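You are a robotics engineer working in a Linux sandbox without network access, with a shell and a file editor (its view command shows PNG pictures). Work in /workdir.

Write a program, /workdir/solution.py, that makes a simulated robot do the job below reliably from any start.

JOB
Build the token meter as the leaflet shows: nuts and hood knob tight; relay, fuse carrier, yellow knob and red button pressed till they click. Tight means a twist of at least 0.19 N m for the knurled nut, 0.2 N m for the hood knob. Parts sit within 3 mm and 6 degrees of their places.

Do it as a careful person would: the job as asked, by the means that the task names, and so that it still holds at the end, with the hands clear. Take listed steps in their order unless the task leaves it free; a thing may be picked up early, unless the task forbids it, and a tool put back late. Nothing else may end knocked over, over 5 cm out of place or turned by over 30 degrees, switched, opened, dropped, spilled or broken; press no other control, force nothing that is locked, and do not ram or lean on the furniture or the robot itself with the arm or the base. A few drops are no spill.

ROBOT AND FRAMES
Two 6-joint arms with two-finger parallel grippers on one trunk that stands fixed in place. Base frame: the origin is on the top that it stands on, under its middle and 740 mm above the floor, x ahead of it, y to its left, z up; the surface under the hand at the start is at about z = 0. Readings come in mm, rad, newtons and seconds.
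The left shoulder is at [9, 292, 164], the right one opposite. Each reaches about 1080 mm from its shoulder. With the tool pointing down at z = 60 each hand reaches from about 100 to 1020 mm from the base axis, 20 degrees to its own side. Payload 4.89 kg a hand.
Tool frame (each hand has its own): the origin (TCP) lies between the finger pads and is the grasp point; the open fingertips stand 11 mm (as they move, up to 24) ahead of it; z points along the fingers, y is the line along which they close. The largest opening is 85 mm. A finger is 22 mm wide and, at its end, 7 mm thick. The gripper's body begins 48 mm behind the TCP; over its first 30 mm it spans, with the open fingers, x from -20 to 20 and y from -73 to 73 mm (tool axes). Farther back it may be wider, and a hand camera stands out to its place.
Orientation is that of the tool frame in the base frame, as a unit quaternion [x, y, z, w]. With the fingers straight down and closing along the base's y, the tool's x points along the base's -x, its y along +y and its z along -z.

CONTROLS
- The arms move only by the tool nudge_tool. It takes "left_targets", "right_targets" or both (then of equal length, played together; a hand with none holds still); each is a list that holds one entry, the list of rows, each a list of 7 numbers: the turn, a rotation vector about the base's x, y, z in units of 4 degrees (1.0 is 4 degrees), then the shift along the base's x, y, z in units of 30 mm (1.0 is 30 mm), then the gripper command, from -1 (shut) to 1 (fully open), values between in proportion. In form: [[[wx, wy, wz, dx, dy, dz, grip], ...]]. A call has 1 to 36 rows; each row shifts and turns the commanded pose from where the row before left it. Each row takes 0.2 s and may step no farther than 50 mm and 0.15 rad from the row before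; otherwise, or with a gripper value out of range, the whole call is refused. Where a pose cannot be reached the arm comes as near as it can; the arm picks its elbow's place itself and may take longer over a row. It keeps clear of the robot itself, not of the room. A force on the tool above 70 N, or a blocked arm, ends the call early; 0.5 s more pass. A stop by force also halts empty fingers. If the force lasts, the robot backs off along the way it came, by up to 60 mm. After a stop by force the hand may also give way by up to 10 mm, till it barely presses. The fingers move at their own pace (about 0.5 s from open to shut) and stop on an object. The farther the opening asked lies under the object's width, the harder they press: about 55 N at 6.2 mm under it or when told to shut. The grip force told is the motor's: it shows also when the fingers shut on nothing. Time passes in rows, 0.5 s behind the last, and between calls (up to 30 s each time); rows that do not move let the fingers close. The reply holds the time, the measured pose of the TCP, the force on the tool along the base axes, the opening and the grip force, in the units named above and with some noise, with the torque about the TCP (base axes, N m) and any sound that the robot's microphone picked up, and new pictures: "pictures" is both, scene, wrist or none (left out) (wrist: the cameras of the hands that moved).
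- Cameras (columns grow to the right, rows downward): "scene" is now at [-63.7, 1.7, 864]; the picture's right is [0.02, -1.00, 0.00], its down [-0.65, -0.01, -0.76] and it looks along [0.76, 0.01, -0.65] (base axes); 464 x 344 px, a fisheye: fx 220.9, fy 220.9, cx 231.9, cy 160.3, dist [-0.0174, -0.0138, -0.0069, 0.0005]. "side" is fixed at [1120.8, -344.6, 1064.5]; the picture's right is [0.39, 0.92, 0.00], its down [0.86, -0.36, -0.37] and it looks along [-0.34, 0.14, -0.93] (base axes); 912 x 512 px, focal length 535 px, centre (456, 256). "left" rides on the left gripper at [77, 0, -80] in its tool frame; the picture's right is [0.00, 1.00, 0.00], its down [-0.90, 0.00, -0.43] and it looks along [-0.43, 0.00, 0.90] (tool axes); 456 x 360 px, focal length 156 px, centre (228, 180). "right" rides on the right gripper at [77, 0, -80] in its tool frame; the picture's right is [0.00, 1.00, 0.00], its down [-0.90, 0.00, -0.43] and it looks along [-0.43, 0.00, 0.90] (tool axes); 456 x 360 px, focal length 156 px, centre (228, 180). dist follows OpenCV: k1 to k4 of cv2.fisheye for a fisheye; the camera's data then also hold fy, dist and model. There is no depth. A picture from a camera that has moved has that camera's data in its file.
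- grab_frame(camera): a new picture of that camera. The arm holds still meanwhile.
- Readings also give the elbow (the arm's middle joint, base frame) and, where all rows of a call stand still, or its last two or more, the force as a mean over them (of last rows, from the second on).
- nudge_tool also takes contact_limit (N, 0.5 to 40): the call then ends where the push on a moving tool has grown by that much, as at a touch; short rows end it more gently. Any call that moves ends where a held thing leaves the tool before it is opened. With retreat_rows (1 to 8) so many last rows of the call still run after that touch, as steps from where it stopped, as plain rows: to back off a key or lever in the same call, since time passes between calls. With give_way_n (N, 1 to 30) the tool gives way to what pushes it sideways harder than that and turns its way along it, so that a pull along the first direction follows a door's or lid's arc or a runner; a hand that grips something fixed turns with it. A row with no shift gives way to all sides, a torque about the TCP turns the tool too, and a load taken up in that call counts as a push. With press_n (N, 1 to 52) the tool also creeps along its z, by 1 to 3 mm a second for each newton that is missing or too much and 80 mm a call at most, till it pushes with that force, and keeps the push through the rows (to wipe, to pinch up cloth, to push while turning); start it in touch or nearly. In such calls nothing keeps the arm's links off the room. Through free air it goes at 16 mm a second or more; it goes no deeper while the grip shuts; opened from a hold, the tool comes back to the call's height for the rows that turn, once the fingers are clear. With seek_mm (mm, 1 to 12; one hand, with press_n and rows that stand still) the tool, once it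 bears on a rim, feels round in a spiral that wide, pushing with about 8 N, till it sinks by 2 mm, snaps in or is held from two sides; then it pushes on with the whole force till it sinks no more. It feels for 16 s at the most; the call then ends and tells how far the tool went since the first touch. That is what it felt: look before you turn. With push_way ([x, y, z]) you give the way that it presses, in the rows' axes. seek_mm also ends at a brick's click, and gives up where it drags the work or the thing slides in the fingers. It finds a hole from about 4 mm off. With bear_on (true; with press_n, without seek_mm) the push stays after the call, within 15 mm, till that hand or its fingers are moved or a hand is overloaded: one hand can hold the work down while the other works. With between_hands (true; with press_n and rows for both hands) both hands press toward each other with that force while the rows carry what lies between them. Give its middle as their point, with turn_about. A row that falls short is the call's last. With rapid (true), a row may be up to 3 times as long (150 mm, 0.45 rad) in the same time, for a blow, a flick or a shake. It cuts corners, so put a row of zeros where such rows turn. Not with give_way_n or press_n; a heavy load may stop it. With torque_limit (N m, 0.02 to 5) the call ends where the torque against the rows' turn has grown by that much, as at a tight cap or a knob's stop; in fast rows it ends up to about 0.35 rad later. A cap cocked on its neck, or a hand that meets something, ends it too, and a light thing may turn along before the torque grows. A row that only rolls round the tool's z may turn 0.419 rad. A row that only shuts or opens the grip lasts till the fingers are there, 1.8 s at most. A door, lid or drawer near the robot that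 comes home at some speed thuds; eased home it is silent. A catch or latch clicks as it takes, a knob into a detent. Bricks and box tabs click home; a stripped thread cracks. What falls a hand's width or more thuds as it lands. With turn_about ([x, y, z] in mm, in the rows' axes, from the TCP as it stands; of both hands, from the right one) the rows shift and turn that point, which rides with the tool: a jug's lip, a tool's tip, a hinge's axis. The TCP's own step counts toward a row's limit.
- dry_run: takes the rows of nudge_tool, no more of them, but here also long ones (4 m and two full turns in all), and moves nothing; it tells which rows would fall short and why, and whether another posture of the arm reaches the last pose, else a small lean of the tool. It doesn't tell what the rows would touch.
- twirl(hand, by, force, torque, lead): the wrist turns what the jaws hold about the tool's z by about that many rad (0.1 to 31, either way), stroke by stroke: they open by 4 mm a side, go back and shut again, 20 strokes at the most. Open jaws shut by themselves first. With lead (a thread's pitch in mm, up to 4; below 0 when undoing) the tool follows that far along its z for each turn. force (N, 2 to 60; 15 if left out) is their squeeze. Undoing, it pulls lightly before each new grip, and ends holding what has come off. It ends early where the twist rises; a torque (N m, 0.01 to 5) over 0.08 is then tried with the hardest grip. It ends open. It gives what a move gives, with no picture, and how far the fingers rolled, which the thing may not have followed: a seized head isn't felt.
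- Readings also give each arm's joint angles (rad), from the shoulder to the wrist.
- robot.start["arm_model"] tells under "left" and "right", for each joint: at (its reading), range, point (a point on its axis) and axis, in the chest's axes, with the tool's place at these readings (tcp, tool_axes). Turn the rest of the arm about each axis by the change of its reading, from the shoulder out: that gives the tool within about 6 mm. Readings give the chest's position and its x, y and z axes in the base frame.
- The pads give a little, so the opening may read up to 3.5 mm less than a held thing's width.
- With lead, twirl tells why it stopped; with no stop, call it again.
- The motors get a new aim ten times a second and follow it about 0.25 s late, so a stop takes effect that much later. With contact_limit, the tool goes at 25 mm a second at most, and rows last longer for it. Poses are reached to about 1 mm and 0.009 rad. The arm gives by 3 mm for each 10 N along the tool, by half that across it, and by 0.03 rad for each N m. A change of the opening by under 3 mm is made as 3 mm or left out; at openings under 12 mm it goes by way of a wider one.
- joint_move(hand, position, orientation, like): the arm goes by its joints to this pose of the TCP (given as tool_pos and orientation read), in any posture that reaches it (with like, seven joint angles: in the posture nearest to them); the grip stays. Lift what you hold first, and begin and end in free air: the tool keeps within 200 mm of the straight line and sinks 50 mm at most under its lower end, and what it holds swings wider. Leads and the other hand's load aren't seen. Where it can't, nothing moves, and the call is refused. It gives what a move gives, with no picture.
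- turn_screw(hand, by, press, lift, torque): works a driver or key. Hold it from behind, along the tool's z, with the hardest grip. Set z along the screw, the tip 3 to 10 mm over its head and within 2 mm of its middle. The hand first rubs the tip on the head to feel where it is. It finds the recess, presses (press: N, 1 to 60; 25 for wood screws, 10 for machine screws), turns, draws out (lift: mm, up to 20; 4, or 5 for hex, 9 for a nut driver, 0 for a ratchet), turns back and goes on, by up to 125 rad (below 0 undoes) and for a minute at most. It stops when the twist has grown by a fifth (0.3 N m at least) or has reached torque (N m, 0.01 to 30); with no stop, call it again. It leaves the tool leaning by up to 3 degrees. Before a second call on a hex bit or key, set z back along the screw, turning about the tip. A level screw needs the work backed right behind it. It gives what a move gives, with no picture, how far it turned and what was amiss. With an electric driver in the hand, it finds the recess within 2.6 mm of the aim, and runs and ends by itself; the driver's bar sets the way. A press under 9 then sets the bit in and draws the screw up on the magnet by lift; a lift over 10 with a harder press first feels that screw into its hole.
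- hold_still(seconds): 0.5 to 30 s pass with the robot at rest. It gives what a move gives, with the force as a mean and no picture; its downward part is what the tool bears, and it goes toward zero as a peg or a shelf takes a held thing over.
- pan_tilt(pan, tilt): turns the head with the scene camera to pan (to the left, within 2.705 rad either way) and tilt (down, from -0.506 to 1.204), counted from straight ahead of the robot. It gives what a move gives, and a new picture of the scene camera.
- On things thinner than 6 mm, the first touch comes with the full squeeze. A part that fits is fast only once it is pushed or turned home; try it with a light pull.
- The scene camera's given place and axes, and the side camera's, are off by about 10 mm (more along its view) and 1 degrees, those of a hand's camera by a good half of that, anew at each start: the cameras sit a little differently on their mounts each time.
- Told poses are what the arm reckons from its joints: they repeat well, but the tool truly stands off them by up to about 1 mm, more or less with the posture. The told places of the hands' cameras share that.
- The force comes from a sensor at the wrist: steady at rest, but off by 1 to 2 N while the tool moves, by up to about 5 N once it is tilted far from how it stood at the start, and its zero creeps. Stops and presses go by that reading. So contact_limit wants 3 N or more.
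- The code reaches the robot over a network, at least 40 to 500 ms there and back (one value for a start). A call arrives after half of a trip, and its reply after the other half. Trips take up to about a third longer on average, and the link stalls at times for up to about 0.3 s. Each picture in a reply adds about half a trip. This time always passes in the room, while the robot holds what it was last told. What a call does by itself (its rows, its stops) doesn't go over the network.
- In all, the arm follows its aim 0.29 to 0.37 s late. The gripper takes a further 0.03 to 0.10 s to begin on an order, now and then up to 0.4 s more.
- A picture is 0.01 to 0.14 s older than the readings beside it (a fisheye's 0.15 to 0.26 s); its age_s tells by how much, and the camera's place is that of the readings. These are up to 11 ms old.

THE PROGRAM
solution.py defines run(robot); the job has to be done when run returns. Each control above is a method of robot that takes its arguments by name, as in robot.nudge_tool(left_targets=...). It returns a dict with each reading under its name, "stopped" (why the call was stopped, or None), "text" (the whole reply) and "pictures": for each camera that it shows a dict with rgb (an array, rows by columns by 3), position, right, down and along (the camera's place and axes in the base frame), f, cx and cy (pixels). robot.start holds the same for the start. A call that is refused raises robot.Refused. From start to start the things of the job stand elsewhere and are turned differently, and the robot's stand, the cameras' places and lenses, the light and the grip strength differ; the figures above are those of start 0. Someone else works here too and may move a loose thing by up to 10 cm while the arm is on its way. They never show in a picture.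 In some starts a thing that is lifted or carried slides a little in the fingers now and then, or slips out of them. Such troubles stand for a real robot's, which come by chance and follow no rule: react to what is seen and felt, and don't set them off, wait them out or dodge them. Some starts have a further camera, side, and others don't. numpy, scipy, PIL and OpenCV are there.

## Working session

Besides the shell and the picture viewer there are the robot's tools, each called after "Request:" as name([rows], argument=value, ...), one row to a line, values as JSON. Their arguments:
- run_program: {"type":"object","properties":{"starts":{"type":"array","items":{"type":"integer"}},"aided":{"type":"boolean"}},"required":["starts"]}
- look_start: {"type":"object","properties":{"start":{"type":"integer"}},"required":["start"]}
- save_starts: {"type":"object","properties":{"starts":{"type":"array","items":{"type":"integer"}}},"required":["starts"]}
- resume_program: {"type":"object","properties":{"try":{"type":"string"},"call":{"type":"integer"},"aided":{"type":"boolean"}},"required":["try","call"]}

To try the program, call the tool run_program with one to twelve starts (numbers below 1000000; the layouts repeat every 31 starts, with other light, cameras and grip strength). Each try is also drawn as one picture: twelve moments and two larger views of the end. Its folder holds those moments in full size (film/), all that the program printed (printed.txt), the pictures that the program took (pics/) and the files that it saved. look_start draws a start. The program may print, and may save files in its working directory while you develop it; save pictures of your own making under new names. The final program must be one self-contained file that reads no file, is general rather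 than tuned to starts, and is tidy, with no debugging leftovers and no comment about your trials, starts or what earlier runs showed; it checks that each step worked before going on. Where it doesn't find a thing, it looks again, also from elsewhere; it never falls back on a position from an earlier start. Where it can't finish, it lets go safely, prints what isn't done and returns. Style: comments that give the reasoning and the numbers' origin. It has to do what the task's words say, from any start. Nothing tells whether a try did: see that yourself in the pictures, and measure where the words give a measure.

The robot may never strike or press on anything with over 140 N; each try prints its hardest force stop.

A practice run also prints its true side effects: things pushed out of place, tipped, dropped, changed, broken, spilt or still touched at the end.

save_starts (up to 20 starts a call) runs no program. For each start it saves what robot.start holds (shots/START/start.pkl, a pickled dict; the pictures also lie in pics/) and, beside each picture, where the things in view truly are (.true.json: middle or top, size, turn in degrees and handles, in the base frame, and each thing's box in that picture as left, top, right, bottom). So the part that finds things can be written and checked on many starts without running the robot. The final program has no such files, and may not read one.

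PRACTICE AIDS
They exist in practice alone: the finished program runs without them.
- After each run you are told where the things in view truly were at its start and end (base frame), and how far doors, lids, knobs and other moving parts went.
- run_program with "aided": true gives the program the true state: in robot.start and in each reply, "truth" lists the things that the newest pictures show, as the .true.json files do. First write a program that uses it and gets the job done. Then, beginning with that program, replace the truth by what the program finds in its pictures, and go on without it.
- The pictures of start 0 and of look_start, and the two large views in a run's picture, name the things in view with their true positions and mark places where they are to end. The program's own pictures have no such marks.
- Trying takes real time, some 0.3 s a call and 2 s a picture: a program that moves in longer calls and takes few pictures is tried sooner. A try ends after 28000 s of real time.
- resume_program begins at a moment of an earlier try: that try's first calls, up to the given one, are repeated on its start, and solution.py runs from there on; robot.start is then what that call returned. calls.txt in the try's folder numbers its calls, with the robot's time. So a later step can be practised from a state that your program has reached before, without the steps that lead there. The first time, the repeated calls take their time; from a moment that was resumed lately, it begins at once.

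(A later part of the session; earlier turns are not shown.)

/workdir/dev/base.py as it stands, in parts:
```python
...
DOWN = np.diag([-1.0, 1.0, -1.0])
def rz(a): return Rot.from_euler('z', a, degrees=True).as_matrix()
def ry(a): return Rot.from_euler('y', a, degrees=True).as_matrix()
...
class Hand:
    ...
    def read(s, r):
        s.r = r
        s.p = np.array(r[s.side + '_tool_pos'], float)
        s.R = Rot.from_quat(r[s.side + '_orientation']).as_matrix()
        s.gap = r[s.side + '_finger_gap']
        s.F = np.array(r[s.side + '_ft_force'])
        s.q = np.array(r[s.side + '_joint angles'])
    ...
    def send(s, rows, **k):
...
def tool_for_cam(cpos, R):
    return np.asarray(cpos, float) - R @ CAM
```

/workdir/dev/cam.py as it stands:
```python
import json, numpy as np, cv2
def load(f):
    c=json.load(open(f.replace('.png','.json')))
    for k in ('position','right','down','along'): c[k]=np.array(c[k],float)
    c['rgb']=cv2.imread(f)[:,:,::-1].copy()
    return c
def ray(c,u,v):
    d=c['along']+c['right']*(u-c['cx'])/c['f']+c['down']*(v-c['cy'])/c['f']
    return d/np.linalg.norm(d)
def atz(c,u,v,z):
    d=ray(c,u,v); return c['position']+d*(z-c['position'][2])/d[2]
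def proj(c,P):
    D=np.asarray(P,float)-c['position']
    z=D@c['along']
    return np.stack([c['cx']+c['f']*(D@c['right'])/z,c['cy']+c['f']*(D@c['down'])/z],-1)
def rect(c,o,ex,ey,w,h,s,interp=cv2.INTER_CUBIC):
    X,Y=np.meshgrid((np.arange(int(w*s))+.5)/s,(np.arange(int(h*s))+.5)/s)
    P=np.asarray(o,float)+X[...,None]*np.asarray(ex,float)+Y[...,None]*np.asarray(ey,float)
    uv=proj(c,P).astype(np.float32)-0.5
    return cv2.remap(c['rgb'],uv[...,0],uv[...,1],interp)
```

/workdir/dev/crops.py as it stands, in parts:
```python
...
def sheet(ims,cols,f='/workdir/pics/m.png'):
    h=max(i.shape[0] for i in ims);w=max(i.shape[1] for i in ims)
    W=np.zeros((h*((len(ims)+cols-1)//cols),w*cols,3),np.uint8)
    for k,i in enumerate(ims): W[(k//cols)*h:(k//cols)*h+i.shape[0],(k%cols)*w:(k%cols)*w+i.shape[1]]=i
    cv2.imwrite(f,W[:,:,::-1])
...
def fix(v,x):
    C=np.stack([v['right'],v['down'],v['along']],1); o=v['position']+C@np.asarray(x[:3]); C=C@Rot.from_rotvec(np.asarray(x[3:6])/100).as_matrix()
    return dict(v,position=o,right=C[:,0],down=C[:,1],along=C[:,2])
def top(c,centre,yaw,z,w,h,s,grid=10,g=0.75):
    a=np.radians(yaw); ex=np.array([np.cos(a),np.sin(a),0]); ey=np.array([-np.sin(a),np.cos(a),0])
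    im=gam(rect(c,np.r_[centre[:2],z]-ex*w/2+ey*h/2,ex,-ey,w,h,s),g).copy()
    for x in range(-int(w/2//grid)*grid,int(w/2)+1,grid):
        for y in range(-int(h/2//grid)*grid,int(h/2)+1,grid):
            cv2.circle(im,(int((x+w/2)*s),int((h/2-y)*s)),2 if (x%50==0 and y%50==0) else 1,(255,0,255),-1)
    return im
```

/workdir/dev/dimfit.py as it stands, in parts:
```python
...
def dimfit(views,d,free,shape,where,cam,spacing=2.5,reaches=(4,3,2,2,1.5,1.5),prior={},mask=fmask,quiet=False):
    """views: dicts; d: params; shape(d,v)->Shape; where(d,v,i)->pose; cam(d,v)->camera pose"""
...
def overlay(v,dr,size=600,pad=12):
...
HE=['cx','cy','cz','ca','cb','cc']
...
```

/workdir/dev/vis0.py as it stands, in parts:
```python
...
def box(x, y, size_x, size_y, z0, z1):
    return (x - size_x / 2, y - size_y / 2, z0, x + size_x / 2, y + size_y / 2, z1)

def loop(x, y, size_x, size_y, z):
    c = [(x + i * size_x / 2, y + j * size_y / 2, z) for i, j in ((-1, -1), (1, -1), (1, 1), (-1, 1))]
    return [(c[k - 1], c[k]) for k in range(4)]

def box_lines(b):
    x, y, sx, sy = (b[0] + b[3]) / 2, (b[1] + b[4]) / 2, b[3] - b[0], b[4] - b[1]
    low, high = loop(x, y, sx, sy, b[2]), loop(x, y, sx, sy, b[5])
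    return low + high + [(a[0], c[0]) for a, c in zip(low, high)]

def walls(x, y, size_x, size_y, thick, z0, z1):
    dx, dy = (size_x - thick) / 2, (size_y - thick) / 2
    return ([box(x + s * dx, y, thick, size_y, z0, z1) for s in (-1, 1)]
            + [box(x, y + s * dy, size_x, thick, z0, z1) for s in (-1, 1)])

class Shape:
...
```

View /workdir/pics/m.png

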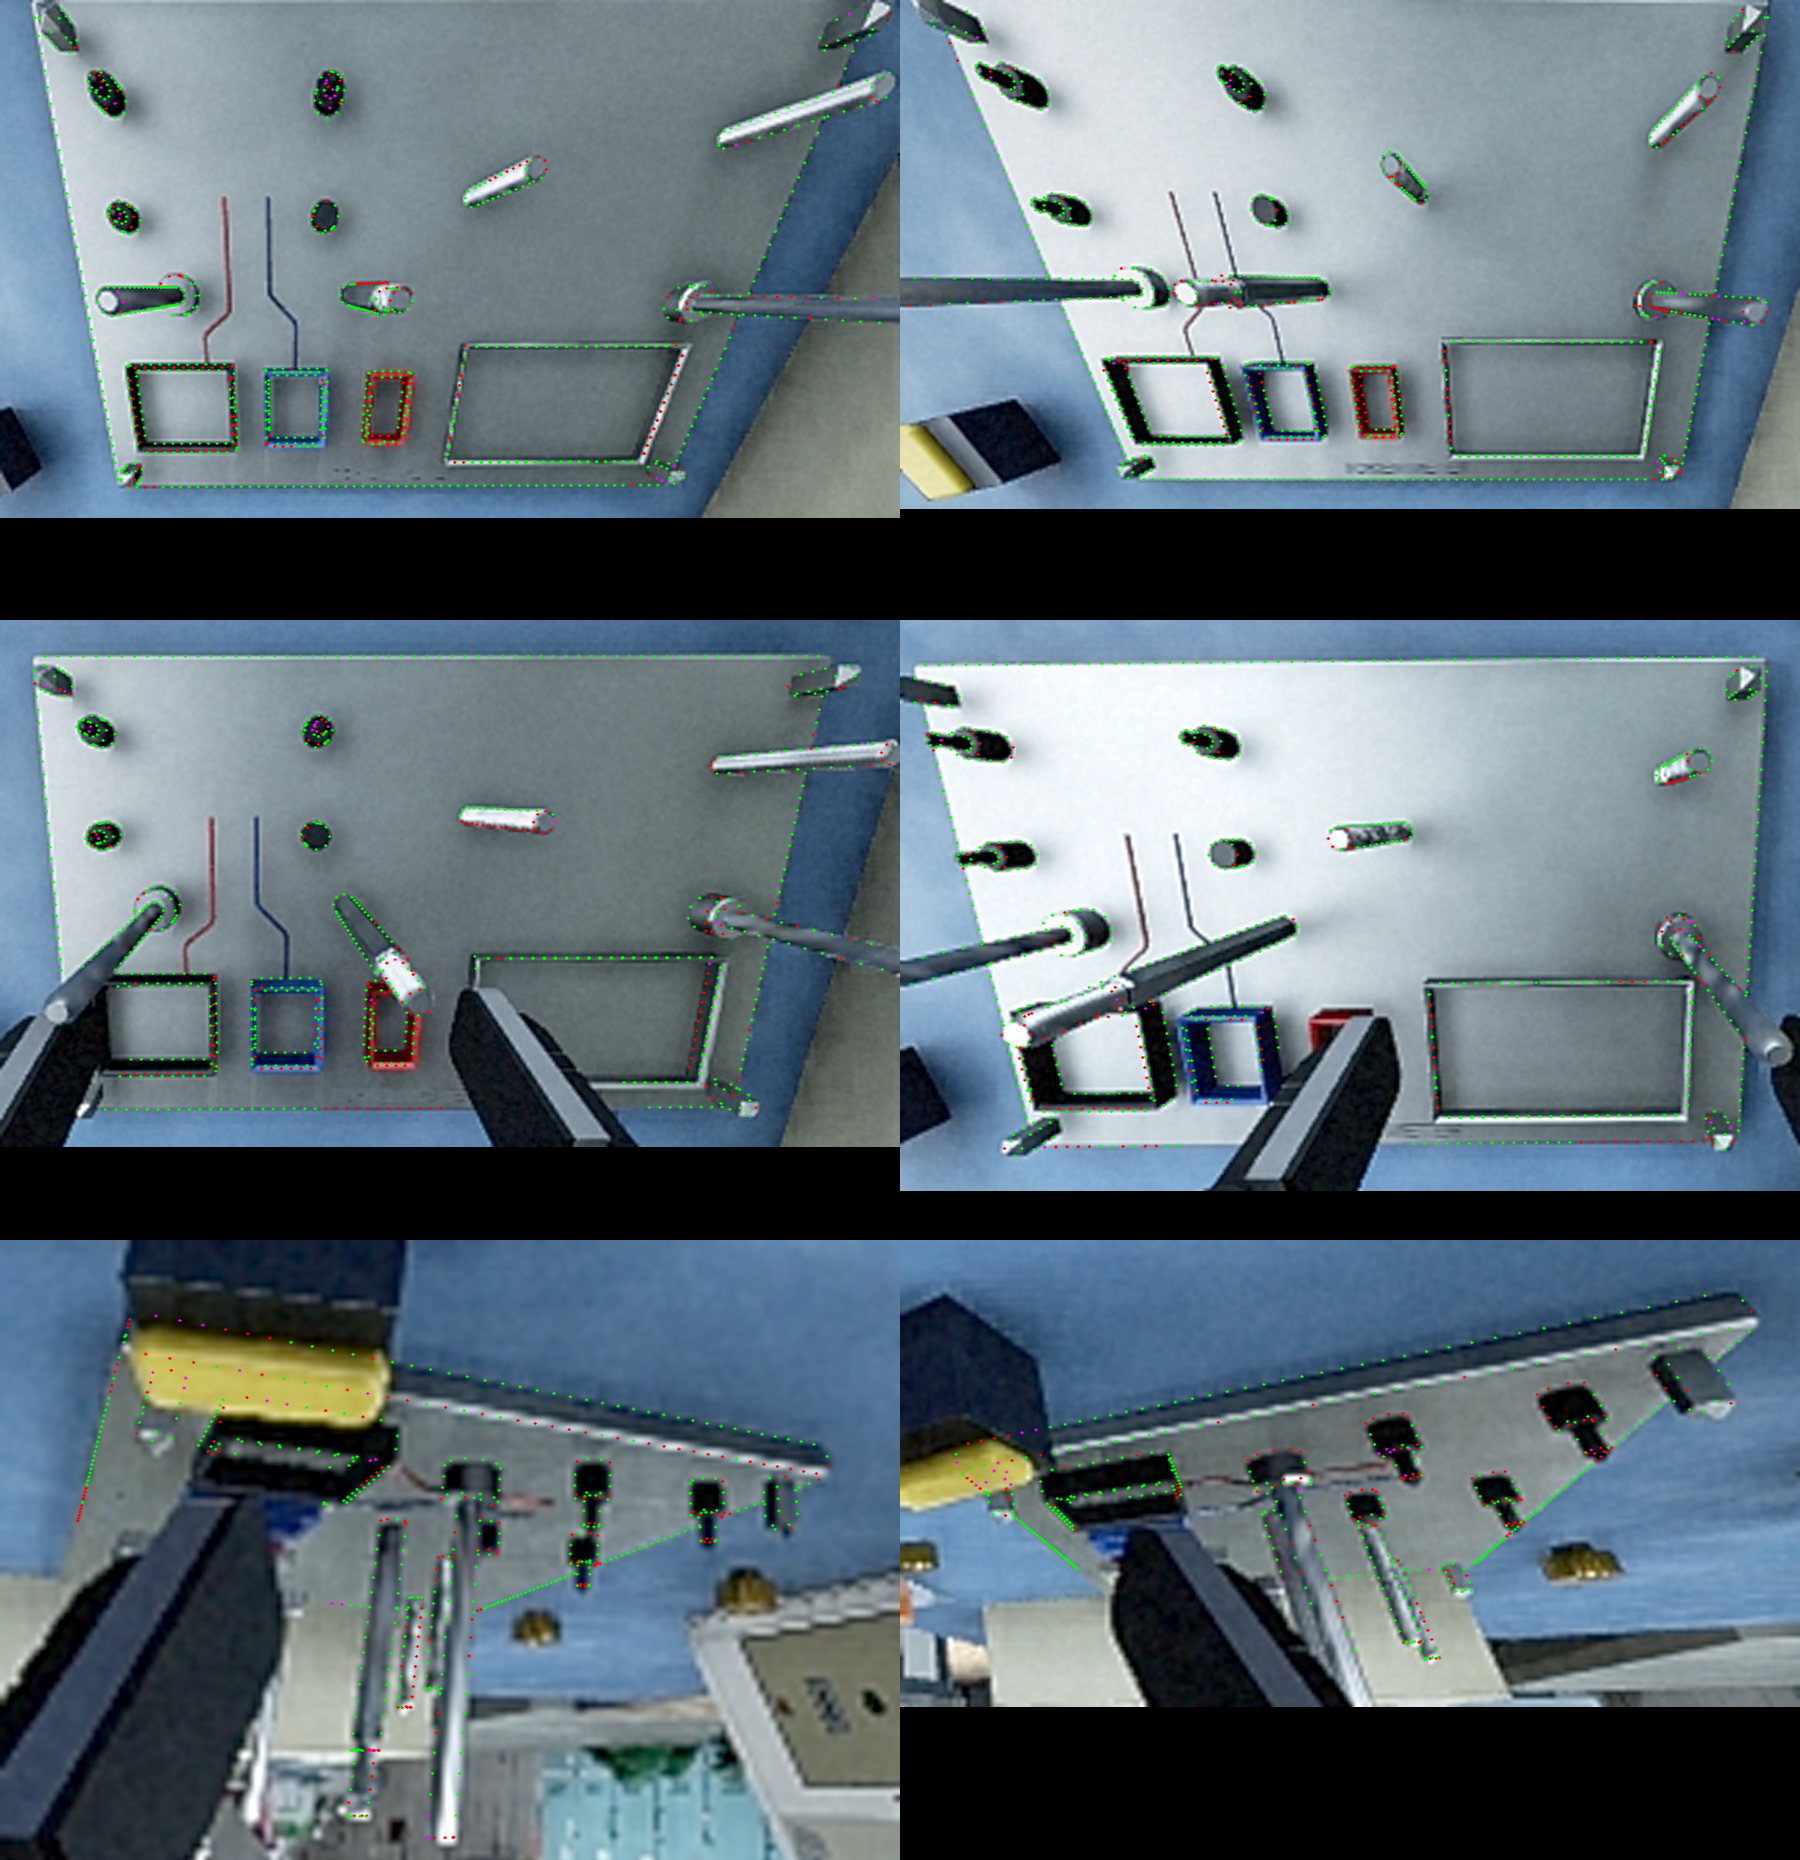

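```bash
cd /workdir/dev; cat > f_plate2.py <<'E'
from f_plate import *
d=pickle.load(open('plate_d.pkl','rb'))
d.update(ph=8,ul=86,uw=50,ut=2,uh=12,ux=62,pz=23,hh=83,ah=48)
pv=[]
for i in range(len(V)):
    for k in 'xyz': d[f'd{k}#{i}']=0.; pv.append(f'd{k}#{i}')
free=[k for k in d if k not in('z','k1')]
d,dr=dimfit(V,d,free,shape,on_table,handeye,3,(2,1.5,1.5,1),prior=dict(dx=.4,dy=.4,dz=.4),quiet=True)
print(' '.join(f'{k}={v:.2f}' for k,v in d.items() if '#' not in k))
print(np.array([d[k] for k in pv]).reshape(-1,3).T)
print(np.median(np.abs(np.concatenate([x[2] for x in dr]))))
pickle.dump(d,open('plate_d2.pkl','wb'))
E
python3 f_plate2.py
python3 - <<'E'
import sys; sys.path.insert(0,'/workdir/dev')
from crops import *
L=pickle.load(open('/workdir/runs/006_start0/log.pkl','rb'))
d=pickle.load(open('/workdir/dev/plate_d2.pkl','rb'))
x=[d['cx'],d['cy'],d['cz']]+[np.radians(d[k])*100 for k in('ca','cb','cc')]
F=lambda k:fix(L[k],x)
z=[0]*6
sheet([top(F('token_track_top90'),(899,-547),51,24,120,70,5),top(F('token_track_top-90'),(899,-547),51,10,120,70,5),top(F('timer_board_top90'),(669,-413),99,2,120,70,5),
top(F('timer_board_top90'),(669,-413),99,26,120,70,5),top(F('track_cover_obl60'),(970,-89),89,3,120,70,5),top(F('round_magnet_top160'),(930,-172),-4,11,120,70,5),
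top(fix(L['hood0'],z),(830,85),-3,66,300,175,2),top(fix(L['hood2'],z),(830,85),-3,66,300,175,2),top(fix(L['hood1'],z),(830,85),-3,81,300,175,2)],3)
E
```

```text
x=784.47 y=-149.65 yaw=90.06 z=0.00 cx=-2.45 cy=-2.78 cz=11.96 ca=-0.06 cb=0.10 cc=0.16 f=156.01 k1=0.00 pl=248.19 pw=158.04 ph=7.77 tx=-90.11 ty=-42.14 tl=40.42 tw=34.39 th=15.93 tt=1.23 rx=-45.07 ry=-41.98 rl=24.20 rw=30.20 rh=15.79 rt=1.32 fx=-8.18 fy=-41.98 fl=16.23 fw=28.11 fh=15.88 ft=1.29 ux=61.87 uy=-41.74 ul=84.54 uw=47.65 uh=12.07 ut=0.06 s0=-104.06 s1=-36.04 s2=55.93 s3=23.90 sr=4.15 sh=15.87 pr=1.83 pz=22.28 mx=-87.99 my=-0.10 mr=2.82 mh=83.46 mcr=6.62 mch=16.18 hx=-25.18 hy=-0.11 hr=2.85 hh=81.48 hch=63.75 hcr=3.74 bx=99.81 by=-3.24 br=2.93 bh=83.34 bcr=6.23 bch=14.25 ax=14.98 ay=29.87 ar=2.79 ah=47.59 ex=95.03 ey=45.74 gx=115.28 gy=70.17 gs=5.60 gh=19.57
[[ 0.02 -0.53 -0.11  0.01  0.05  0.02 -0.05  0.15  0.02 -0.16  0.21 -0.1   0.01  0.09  0.2  -0.11 -0.06  0.02  0.05  0.08  0.21 -0.05  0.04]
 [-0.05 -0.03 -0.08 -0.02 -0.11  0.05  0.05 -0.07  0.02 -0.24 -0.11  0.37  0.15  0.06  0.01 -0.28  0.09 -0.19  0.09  0.22 -0.18  0.2   0.03]
 [ 0.27  0.02  0.32 -0.25 -0.43  0.05 -0.17  0.48 -0.06 -0.2  -0.49  0.16 -0.14 -0.01 -0.19  0.38 -0.01 -0.54 -0.03 -0.4   0.53  0.29  0.31]]
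0.2802640199661255
```

View /workdir/pics/m.png

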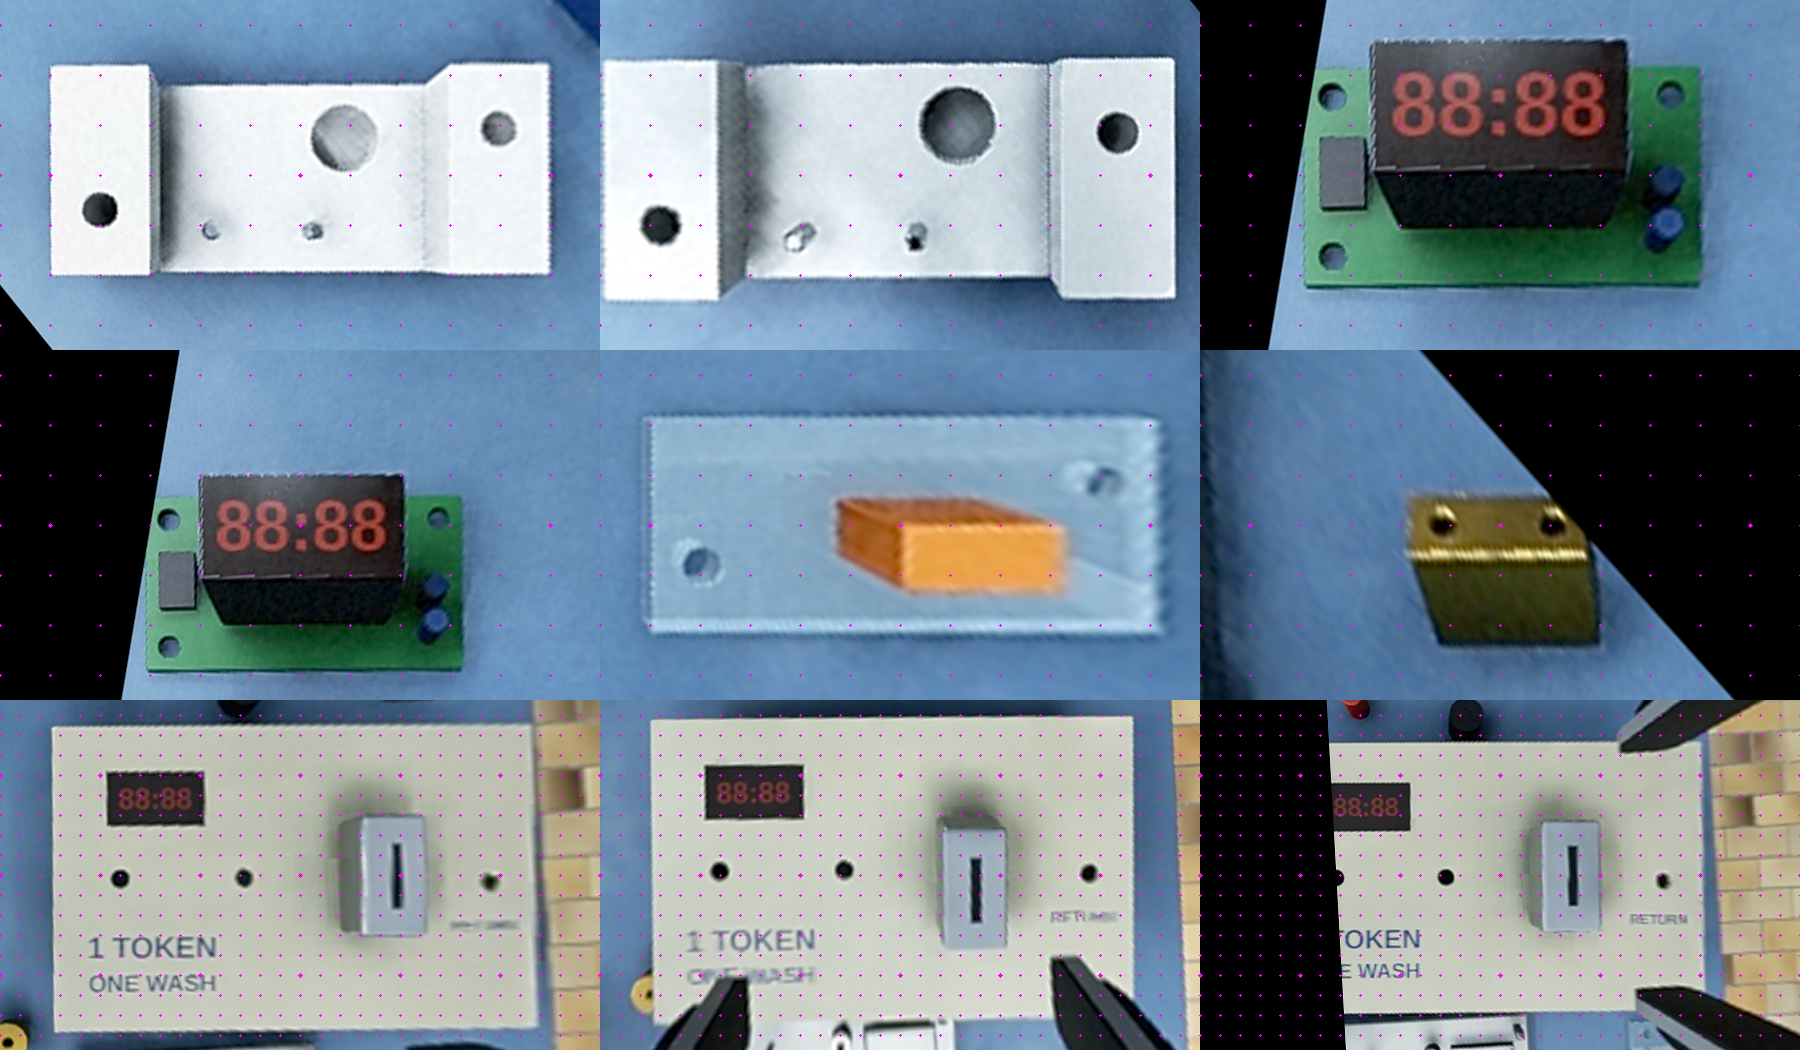

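```bash
cd /workdir/dev; cat > f_parts.py <<'E'
from dimfit import *
L=pickle.load(open('/workdir/runs/006_start0/log.pkl','rb'))
D=pickle.load(open('plate_d2.pkl','rb'))
he={k:D[k] for k in HE}
ims=[]
def go(pre,d,shape,fixed=(),extra=[],show=(0,),he=he,hef=[],spacing=1.5,first=(5,4,3)):
    V=[v for k,v in L.items() if k.startswith(pre)]+[L[k] for k in extra]
    d=dict(d,z=0,**he); pv=[]
    for i in range(len(V)):
        for k in 'xyz': d[f'd{k}#{i}']=0.; pv.append(f'd{k}#{i}')
    d,dr=dimfit(V,d,['x','y','yaw']+hef,shape,on_table,handeye,spacing,first,quiet=True)
    free=[k for k in d if k not in HE and k not in fixed and k!='z']+hef
    d,dr=dimfit(V,d,free,shape,on_table,handeye,spacing,(4,3,2,1.5,1.5),prior=dict(dx=.3,dy=.3,dz=.3),quiet=True)
    print(pre,np.median(np.abs(np.concatenate([x[2] for x in dr]))).round(2),' '.join(f'{k}={v:.2f}' for k,v in d.items() if '#' not in k and (k not in HE or hef)))
    for i in show: ims.append(overlay(V[i],dr[i],360))
    return d
def track(d,v):
    e=(d['l']-d['e'])/2
    return Shape([box(0,0,d['l']-2*d['e'],d['w'],0,d['fl']),box(-e,0,d['e'],d['w'],0,d['h']),box(e,0,d['e'],d['w'],0,d['h'])],
       [(d['p1'],d['py'],d['pr'],d['fl'],d['ph']),(d['p2'],d['py'],d['pr'],d['fl'],d['ph'])],
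       rings=[(-d['hx'],-d['hy'],d['hr'],d['h']),(d['hx'],d['hy'],d['hr'],d['h']),(d['mx'],d['my'],d['mr'],d['fl'])])
go('token_track',dict(x=899,y=-547,yaw=51,l=100,w=42,e=20,h=24,fl=10,p1=-20,p2=3,py=-12,pr=1.8,ph=17,hx=40,hy=8,hr=3.4,mx=12,my=10,mr=7.5),track,show=(0,2,3))
def board(d,v):
    return Shape([box(0,0,d['l'],d['w'],0,d['t']),box(d['bx'],d['by'],d['bl'],d['bw'],d['t'],d['h']),box(d['kx'],d['ky'],d['kl'],d['kw'],d['t'],d['kh'])],
       [(d['ox'],d['o1'],d['or'],d['t'],d['oh']),(d['ox'],d['o2'],d['or'],d['t'],d['oh'])],rings=[(i*d['hx'],j*d['hy'],d['hr'],d['t']) for i,j in((-1,-1),(-1,1),(1,1))])
go('timer_board',dict(x=669,y=-413,yaw=99,l=80,w=44,t=2,bx=0,by=1,bl=41,bw=21,h=26,kx=-32,ky=0,kl=9,kw=14,kh=4,ox=31,o1=-4,o2=-12,**{'or':3},oh=10,hx=34,hy=16,hr=2.6),board,show=(1,2))
go('transformer',dict(x=847,y=-331,yaw=103,l=36,w=30,h=28,cl=16,cw=29,ch=32),lambda d,v:Shape([box(0,0,d['l'],d['w'],0,d['h'])],lines=loop(0,0,d['cl'],d['cw'],d['h']+1.5),fill=[box(0,0,d['cl'],d['cw'],d['h'],d['ch']-.5)]),show=(0,4))
go('cash_cup',dict(x=717,y=-526,yaw=3,l=80,w=44,h=40,t=2),lambda d,v:Shape(lines=box_lines(box(0,0,d['l'],d['w'],0,d['h']))[:8]+loop(0,0,d['l']-2*d['t'],d['w']-2*d['t'],d['h']),fill=walls(0,0,d['l'],d['w'],d['t'],0,d['h'])),show=(0,4))
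go('relay',dict(x=913,y=-449,yaw=-85,l=32,w=26,h=20),lambda d,v:Shape([box(0,0,d['l'],d['w'],0,d['h'])]),show=(4,))
go('fuse',dict(x=831,y=-405,yaw=-115,l=30,w=24,h=12),lambda d,v:Shape([box(0,0,d['l'],d['w'],0,d['h'])]),show=(6,))
go('knurled',dict(x=632,y=-134,yaw=0,r=12,h=15,hr=3),lambda d,v:Shape(rods=[(0,0,d['r'],0,d['h'])],rings=[(0,0,d['hr'],d['h'])]),extra=['plate1','plate6','plate15'],show=(0,))
go('minutes',dict(x=601,y=-546,yaw=0,r=12,h=18),lambda d,v:Shape(rods=[(0,0,d['r'],0,d['h'])]),show=(5,))
go('round_mag',dict(x=943,y=-371,yaw=0,r=7,h=18),lambda d,v:Shape(rods=[(0,0,d['r'],0,d['h'])]),show=(2,))
L.update({'rail'+k:v for k,v in pickle.load(open('/workdir/runs/005_start0/log.pkl','rb')).items() if k in('P1','P7','P8','P9')})
L.update({'cover'+k:v for k,v in L.items() if k in('railP7','railP8','track_cover_obl60','plate4','plate6','plate3')})
go('rail',dict(x=930,y=-172,yaw=-4,l=36,w=12,h=11,hx=11,hr=2.5),lambda d,v:Shape([box(0,0,d['l'],d['w'],0,d['h'])],rings=[(s*d['hx'],0,d['hr'],d['h']) for s in(-1,1)]),extra=['round_magnet_top160','plate4','plate3','track_cover_obl60'],show=(1,))
go('cover',dict(x=970,y=-89,yaw=89,l=100,w=42,t=3,bl=26,bw=12,h=18,hx=40,hy=8,hr=3.5),lambda d,v:Shape([box(0,0,d['bl'],d['bw'],d['t'],d['h'])],lines=loop(0,0,d['l'],d['w'],d['t']),rings=[(s*d['hx'],s*d['hy'],d['hr'],d['t']) for s in(-1,1)]),show=(0,3))
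def hood(d,v):
    return Shape([box(0,0,d['l'],d['w'],0,d['h']),box(d['bx'],d['by'],d['bl'],d['bw'],d['h'],d['bh'])],lines=loop(d['wx'],d['wy'],d['wl'],d['ww'],d['h'])+loop(d['bx'],d['by'],d['sl'],d['sw'],d['bh']),
      rings=[(d['h1'],d['y1'],d['r1'],d['h']),(d['h2'],d['y2'],d['r2'],d['h']),(d['h3'],d['y3'],d['r3'],d['h'])])
for k in range(7): L[f'HH{k}']=L[f'hood{k}']
d=go('HH',dict(x=829,y=85,yaw=-3,l=244,w=154,h=62,bx=38,by=0,bl=28,bw=54,bh=81,wx=-70,wy=40,wl=48,ww=26,sl=4,sw=30,h1=-88,y1=0,r1=4,h2=-25,y2=0,r2=4,h3=100,y3=-3,r3=4),hood,he={k:0 for k in HE},hef=HE,spacing=3,show=(0,2),first=(8,6,4,3))
sheet(ims,5)
E
time python3 f_parts.py
```

```text
token_track 0.13 x=898.20 y=-546.53 yaw=51.15 l=99.59 w=41.86 e=19.81 h=23.82 fl=11.83 p1=-17.90 p2=4.00 py=-11.99 pr=1.94 ph=18.37 hx=39.95 hy=7.98 hr=3.54 mx=11.90 my=8.98 mr=7.52 z=0.00
timer_board 0.24 x=669.29 y=-412.71 yaw=99.24 l=79.46 w=43.29 t=1.93 bx=-0.04 by=-0.03 bl=40.98 bw=20.78 h=25.75 kx=-31.29 ky=0.09 kl=9.01 kw=13.71 kh=3.94 ox=30.87 o1=-4.93 o2=-12.91 or=2.53 oh=11.02 hx=33.84 hy=15.93 hr=2.86 z=0.00
transformer 0.16 x=846.83 y=-331.11 yaw=102.70 l=35.79 w=29.78 h=25.74 cl=17.43 cw=29.22 ch=32.00 z=0.00
cash_cup 0.35 x=717.11 y=-526.07 yaw=2.75 l=79.16 w=43.04 h=39.18 t=1.98 z=0.00
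relay 0.21 x=912.60 y=-448.53 yaw=-85.17 l=30.77 w=25.61 h=19.90 z=0.00
fuse 0.19 x=830.75 y=-404.44 yaw=-115.27 l=29.12 w=23.69 h=11.92 z=0.00
knurled 0.22 x=631.98 y=-133.85 yaw=-0.01 r=12.11 h=14.78 hr=3.42 z=0.00
minutes 0.19 x=600.30 y=-545.89 yaw=-0.00 r=12.14 h=17.97 z=0.00
round_mag 0.12 x=943.30 y=-370.86 yaw=0.01 r=6.96 h=16.31 z=0.00
rail 0.24 x=929.83 y=-171.64 yaw=-4.10 l=35.89 w=11.79 h=10.27 hx=11.01 hr=2.40 z=0.00
cover 0.09 x=969.40 y=-89.21 yaw=88.90 l=99.99 w=42.26 t=4.30 bl=27.53 bw=11.33 h=17.82 hx=39.94 hy=8.15 hr=3.52 z=0.00
HH 0.12 x=829.09 y=86.08 yaw=-2.94 l=244.90 w=154.45 h=61.06 bx=36.08 by=-0.24 bl=28.43 bw=53.62 bh=80.61 wx=-70.47 wy=40.23 wl=49.96 ww=27.82 sl=4.77 sw=29.53 h1=-88.34 y1=-0.19 r1=4.64 h2=-25.29 y2=-0.16 r2=4.56 h3=99.96 y3=-3.09 r3=4.51 z=0.00 cx=1.29 cy=-1.23 cz=2.45 ca=-0.26 cb=0.20 cc=0.46
real	0m7.018s
user	0m9.748s
sys	0m0.144s
```

View /workdir/pics/m.png

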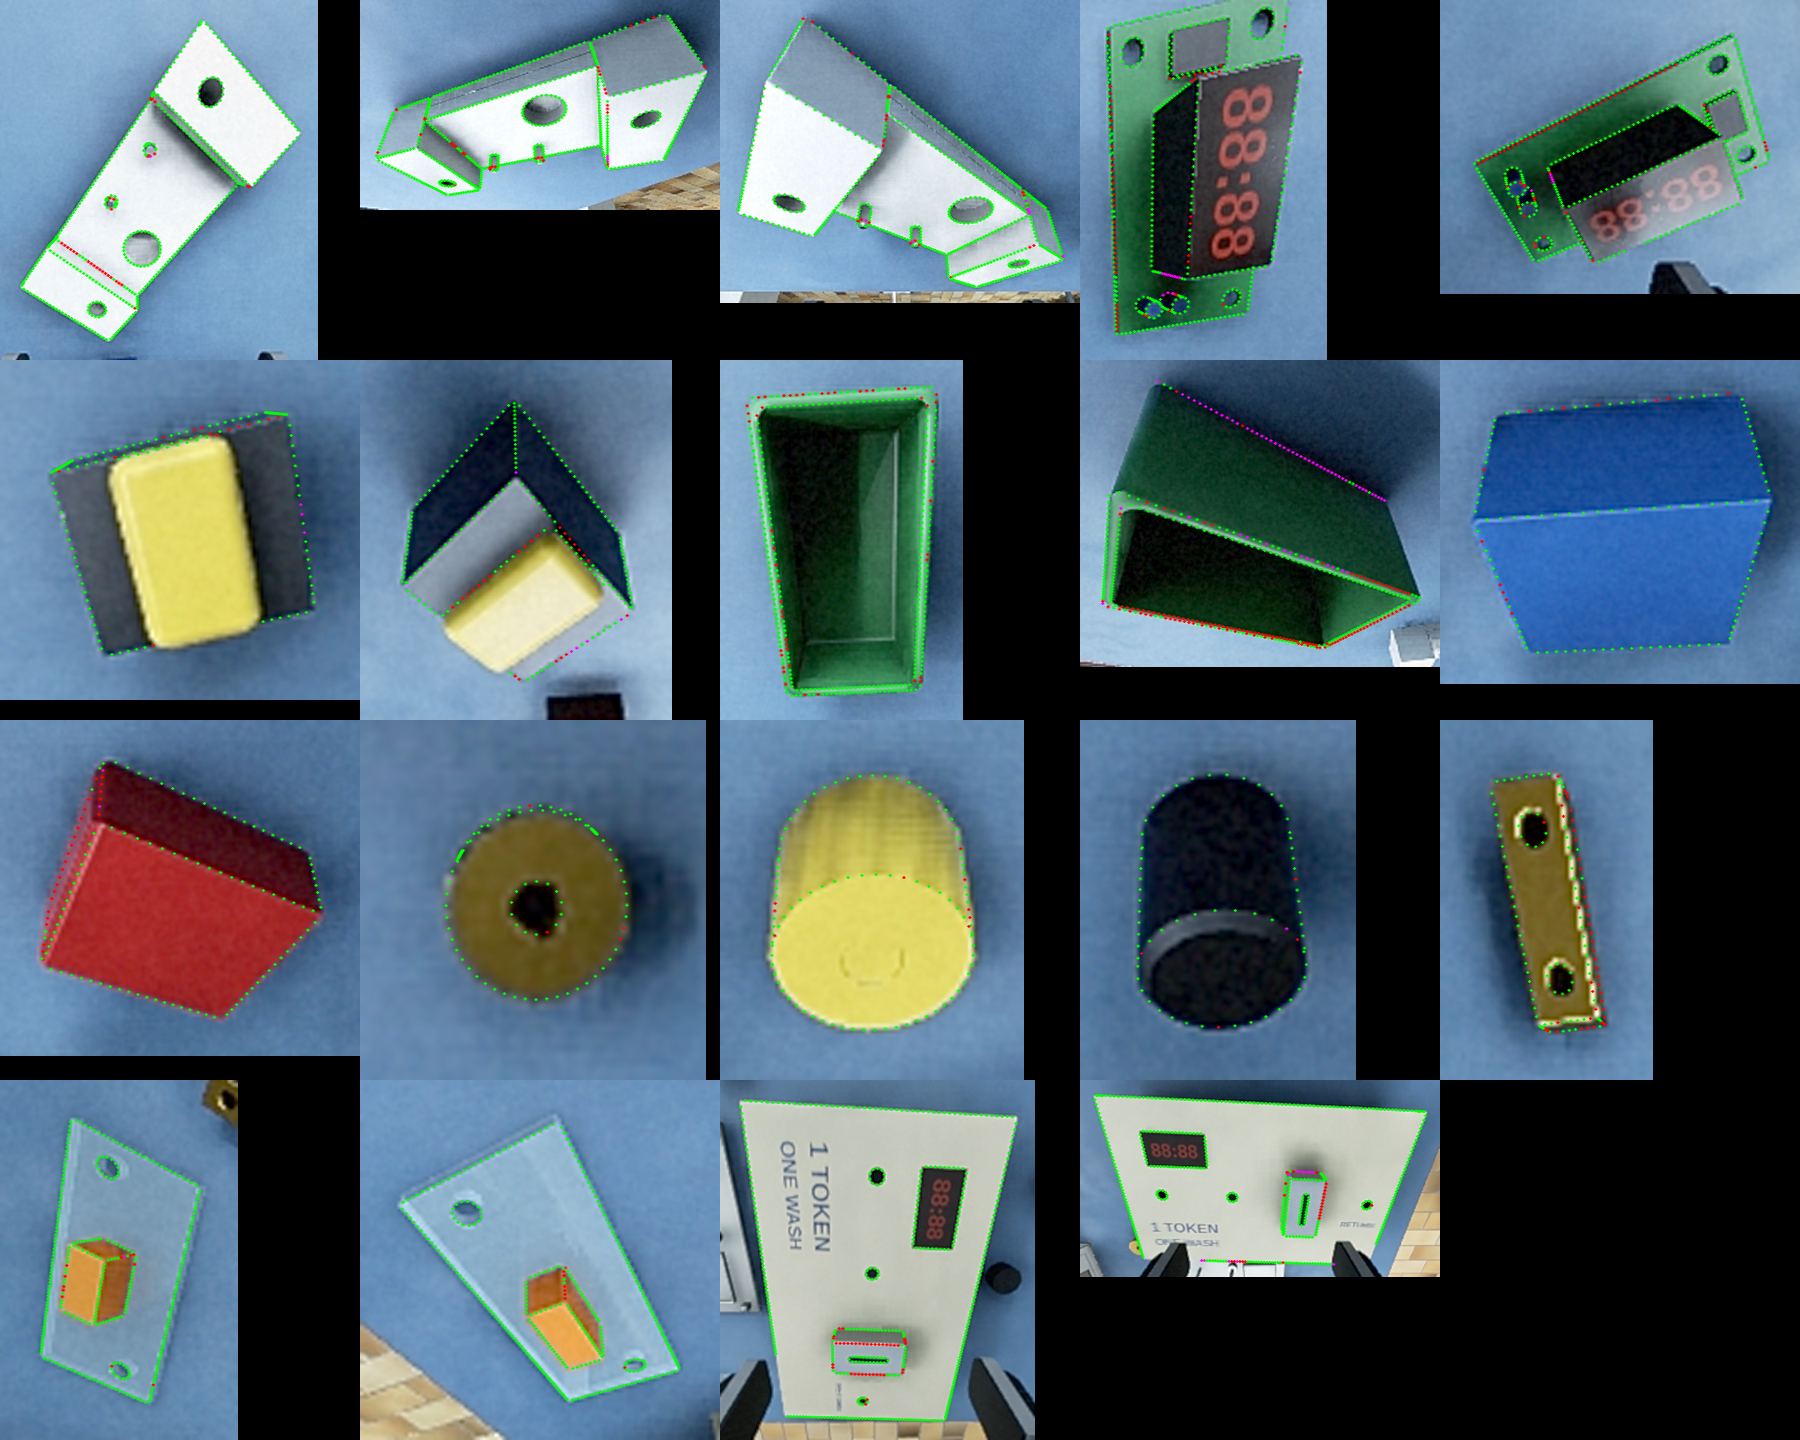

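```bash
cd /workdir
cat > dev/e4.py <<'E'
def run(robot):
    log = {}
    h = Hand(robot, 'right', robot.start); g = Hand(robot, 'left', robot.start)
    def keep(name, r, hand):
        log[name] = dict(r['pictures'][hand.side], tp=hand.p, tR=hand.R, side=hand.side, gap=hand.gap, rp=h.p, rR=h.R, rgap=h.gap)
    h.go([600, -600, 280], DOWN); h.go([560, -660, 110], DOWN)
    for gap in (85, 60, 44, 30, 20, 12, 0):
        h.grip = gap / 42.5 - 1
        r = h.send([[0] * 6 + [h.grip]] * 5, pictures='wrist'); keep(f'own{gap}', r, h); print(gap, h.gap)
    h.go([560, -660, 330], DOWN); h.go([640, -200, 380], DOWN)
    # left camera looks at the right hand from the side
    Rl = rz(-90) @ ry(-50) @ DOWN
    g.go([560, 200, 380], DOWN); g.go(tool_for_cam([640, 10, 400], Rl), Rl)
    for yaw in (90, 0):
        h.go([640, -200, 380], rz(yaw) @ DOWN)
        for gap in (85, 44, 20, 0):
            h.grip = gap / 42.5 - 1
            h.send([[0] * 6 + [h.grip]] * 5)
            r = robot.grab_frame(camera='left'); g.read(r); keep(f'ext{yaw}_{gap}', r, g)
    g.go([560, 300, 380], DOWN)
    pickle.dump(log, open('log.pkl', 'wb'))
    h.grip = 1
    R = rz(10) @ ry(-12) @ DOWN
    h.go([760, -260, 200], R); h.go([880, -260, 90], R)
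    for k in range(40):
        r = h.go([884 + 3 * k, -260, 90], R, pictures='scene')
        lf = [t for t in r['truth'] if 'leaflet' in t['name']] if isinstance(r['truth'], list) else r['truth']
        print(k, h.p, r['right_elbow'], h.q[:2], h.F, [(t['centre'], t['yaw'], t['tilt']) for t in lf], r['stopped'])
        if r['stopped'] or r['right_elbow'][2] < 300: break
E
cat dev/base.py dev/e4.py > solution.py
```

```text
(no output)
```

Request:
run_program(starts=[0], aided=true)

```text
start 0: the program crashed; ended at 35 s after 16 calls; force stops 0; side effects: none; picture: runs/007_start0/film.png
truly, at the start (base frame, mm): timer board middle [723.0, -383.0, 13.0], turned 101.0 degrees; transformer middle [847.0, -331.0, 16.0], turned 103.0 degrees; token track middle [899.0, -547.0, 12.0], turned 51.0 degrees; gauge rail middle [930.0, -172.0, 6.0], turned -4.0 degrees; round magnet middle [943.0, -371.0, 9.0], turned 0.0 degrees; track cover middle [970.0, -89.0, 9.0], turned 89.0 degrees; cash cup middle [717.0, -526.0, 20.0], turned -177.0 degrees; meter hood middle [830.0, 85.0, 41.0], turned -3.0 degrees; relay middle [913.0, -449.0, 10.0], turned -85.0 degrees; fuse carrier middle [831.0, -405.0, 6.0], turned -115.0 degrees; knurled nut middle [665.0, -10.0, 8.0], turned -143.0 degrees; knurled nut middle [632.0, -134.0, 8.0], turned 57.0 degrees; hood knob middle [828.0, 209.0, 9.0], turned 165.0 degrees; minutes knob middle [601.0, -546.0, 9.0], turned 175.0 degrees; return button middle [742.0, 229.0, 9.0], turned -81.0 degrees; meter leaflet middle [486.0, -231.0, 133.0], turned 86.0 degrees
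truly, at the end (base frame, mm): timer board middle [723.0, -383.0, 13.0], turned 101.0 degrees; transformer middle [847.0, -331.0, 16.0], turned 103.0 degrees; token track middle [899.0, -547.0, 12.0], turned 51.0 degrees; gauge rail middle [930.0, -172.0, 6.0], turned -4.0 degrees; round magnet middle [943.0, -371.0, 9.0], turned 0.0 degrees; track cover middle [970.0, -89.0, 9.0], turned 89.0 degrees; cash cup middle [717.0, -526.0, 20.0], turned -177.0 degrees; meter hood middle [830.0, 85.0, 41.0], turned -3.0 degrees; relay middle [913.0, -449.0, 10.0], turned -85.0 degrees; fuse carrier middle [831.0, -405.0, 6.0], turned -115.0 degrees; knurled nut middle [665.0, -10.0, 8.0], turned -143.0 degrees; knurled nut middle [632.0, -134.0, 8.0], turned 57.0 degrees; hood knob middle [828.0, 209.0, 9.0], turned 165.0 degrees; minutes knob middle [601.0, -546.0, 9.0], turned 175.0 degrees; return button middle [742.0, 229.0, 9.0], turned -81.0 degrees; meter leaflet middle [486.0, -231.0, 133.0], turned 86.0 degrees
85 85.2
60 60.0
44 44.0
30 30.0
20 20.0
12 12.0
0 0.0
Traceback (most recent call last):
  File "solution.py", line 61, in run
    r = robot.grab_frame(camera='left'); g.read(r); keep(f'ext{yaw}_{gap}', r, g)
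                                         ~~~~~~^^^
  File "solution.py", line 17, in read
    s.p = np.array(r[s.side + '_tool_pos'], float)
                   ~^^^^^^^^^^^^^^^^^^^^^^
KeyError: 'left_tool_pos'
```

```bash
cd /workdir; sed -i "s/r = robot.grab_frame(camera='left'); g.read(r); keep/r = robot.grab_frame(camera='left'); print(list(r)) if gap == 0 else 0; keep/" dev/e4.py; cat dev/base.py dev/e4.py > solution.py
```

```text
(no output)
```

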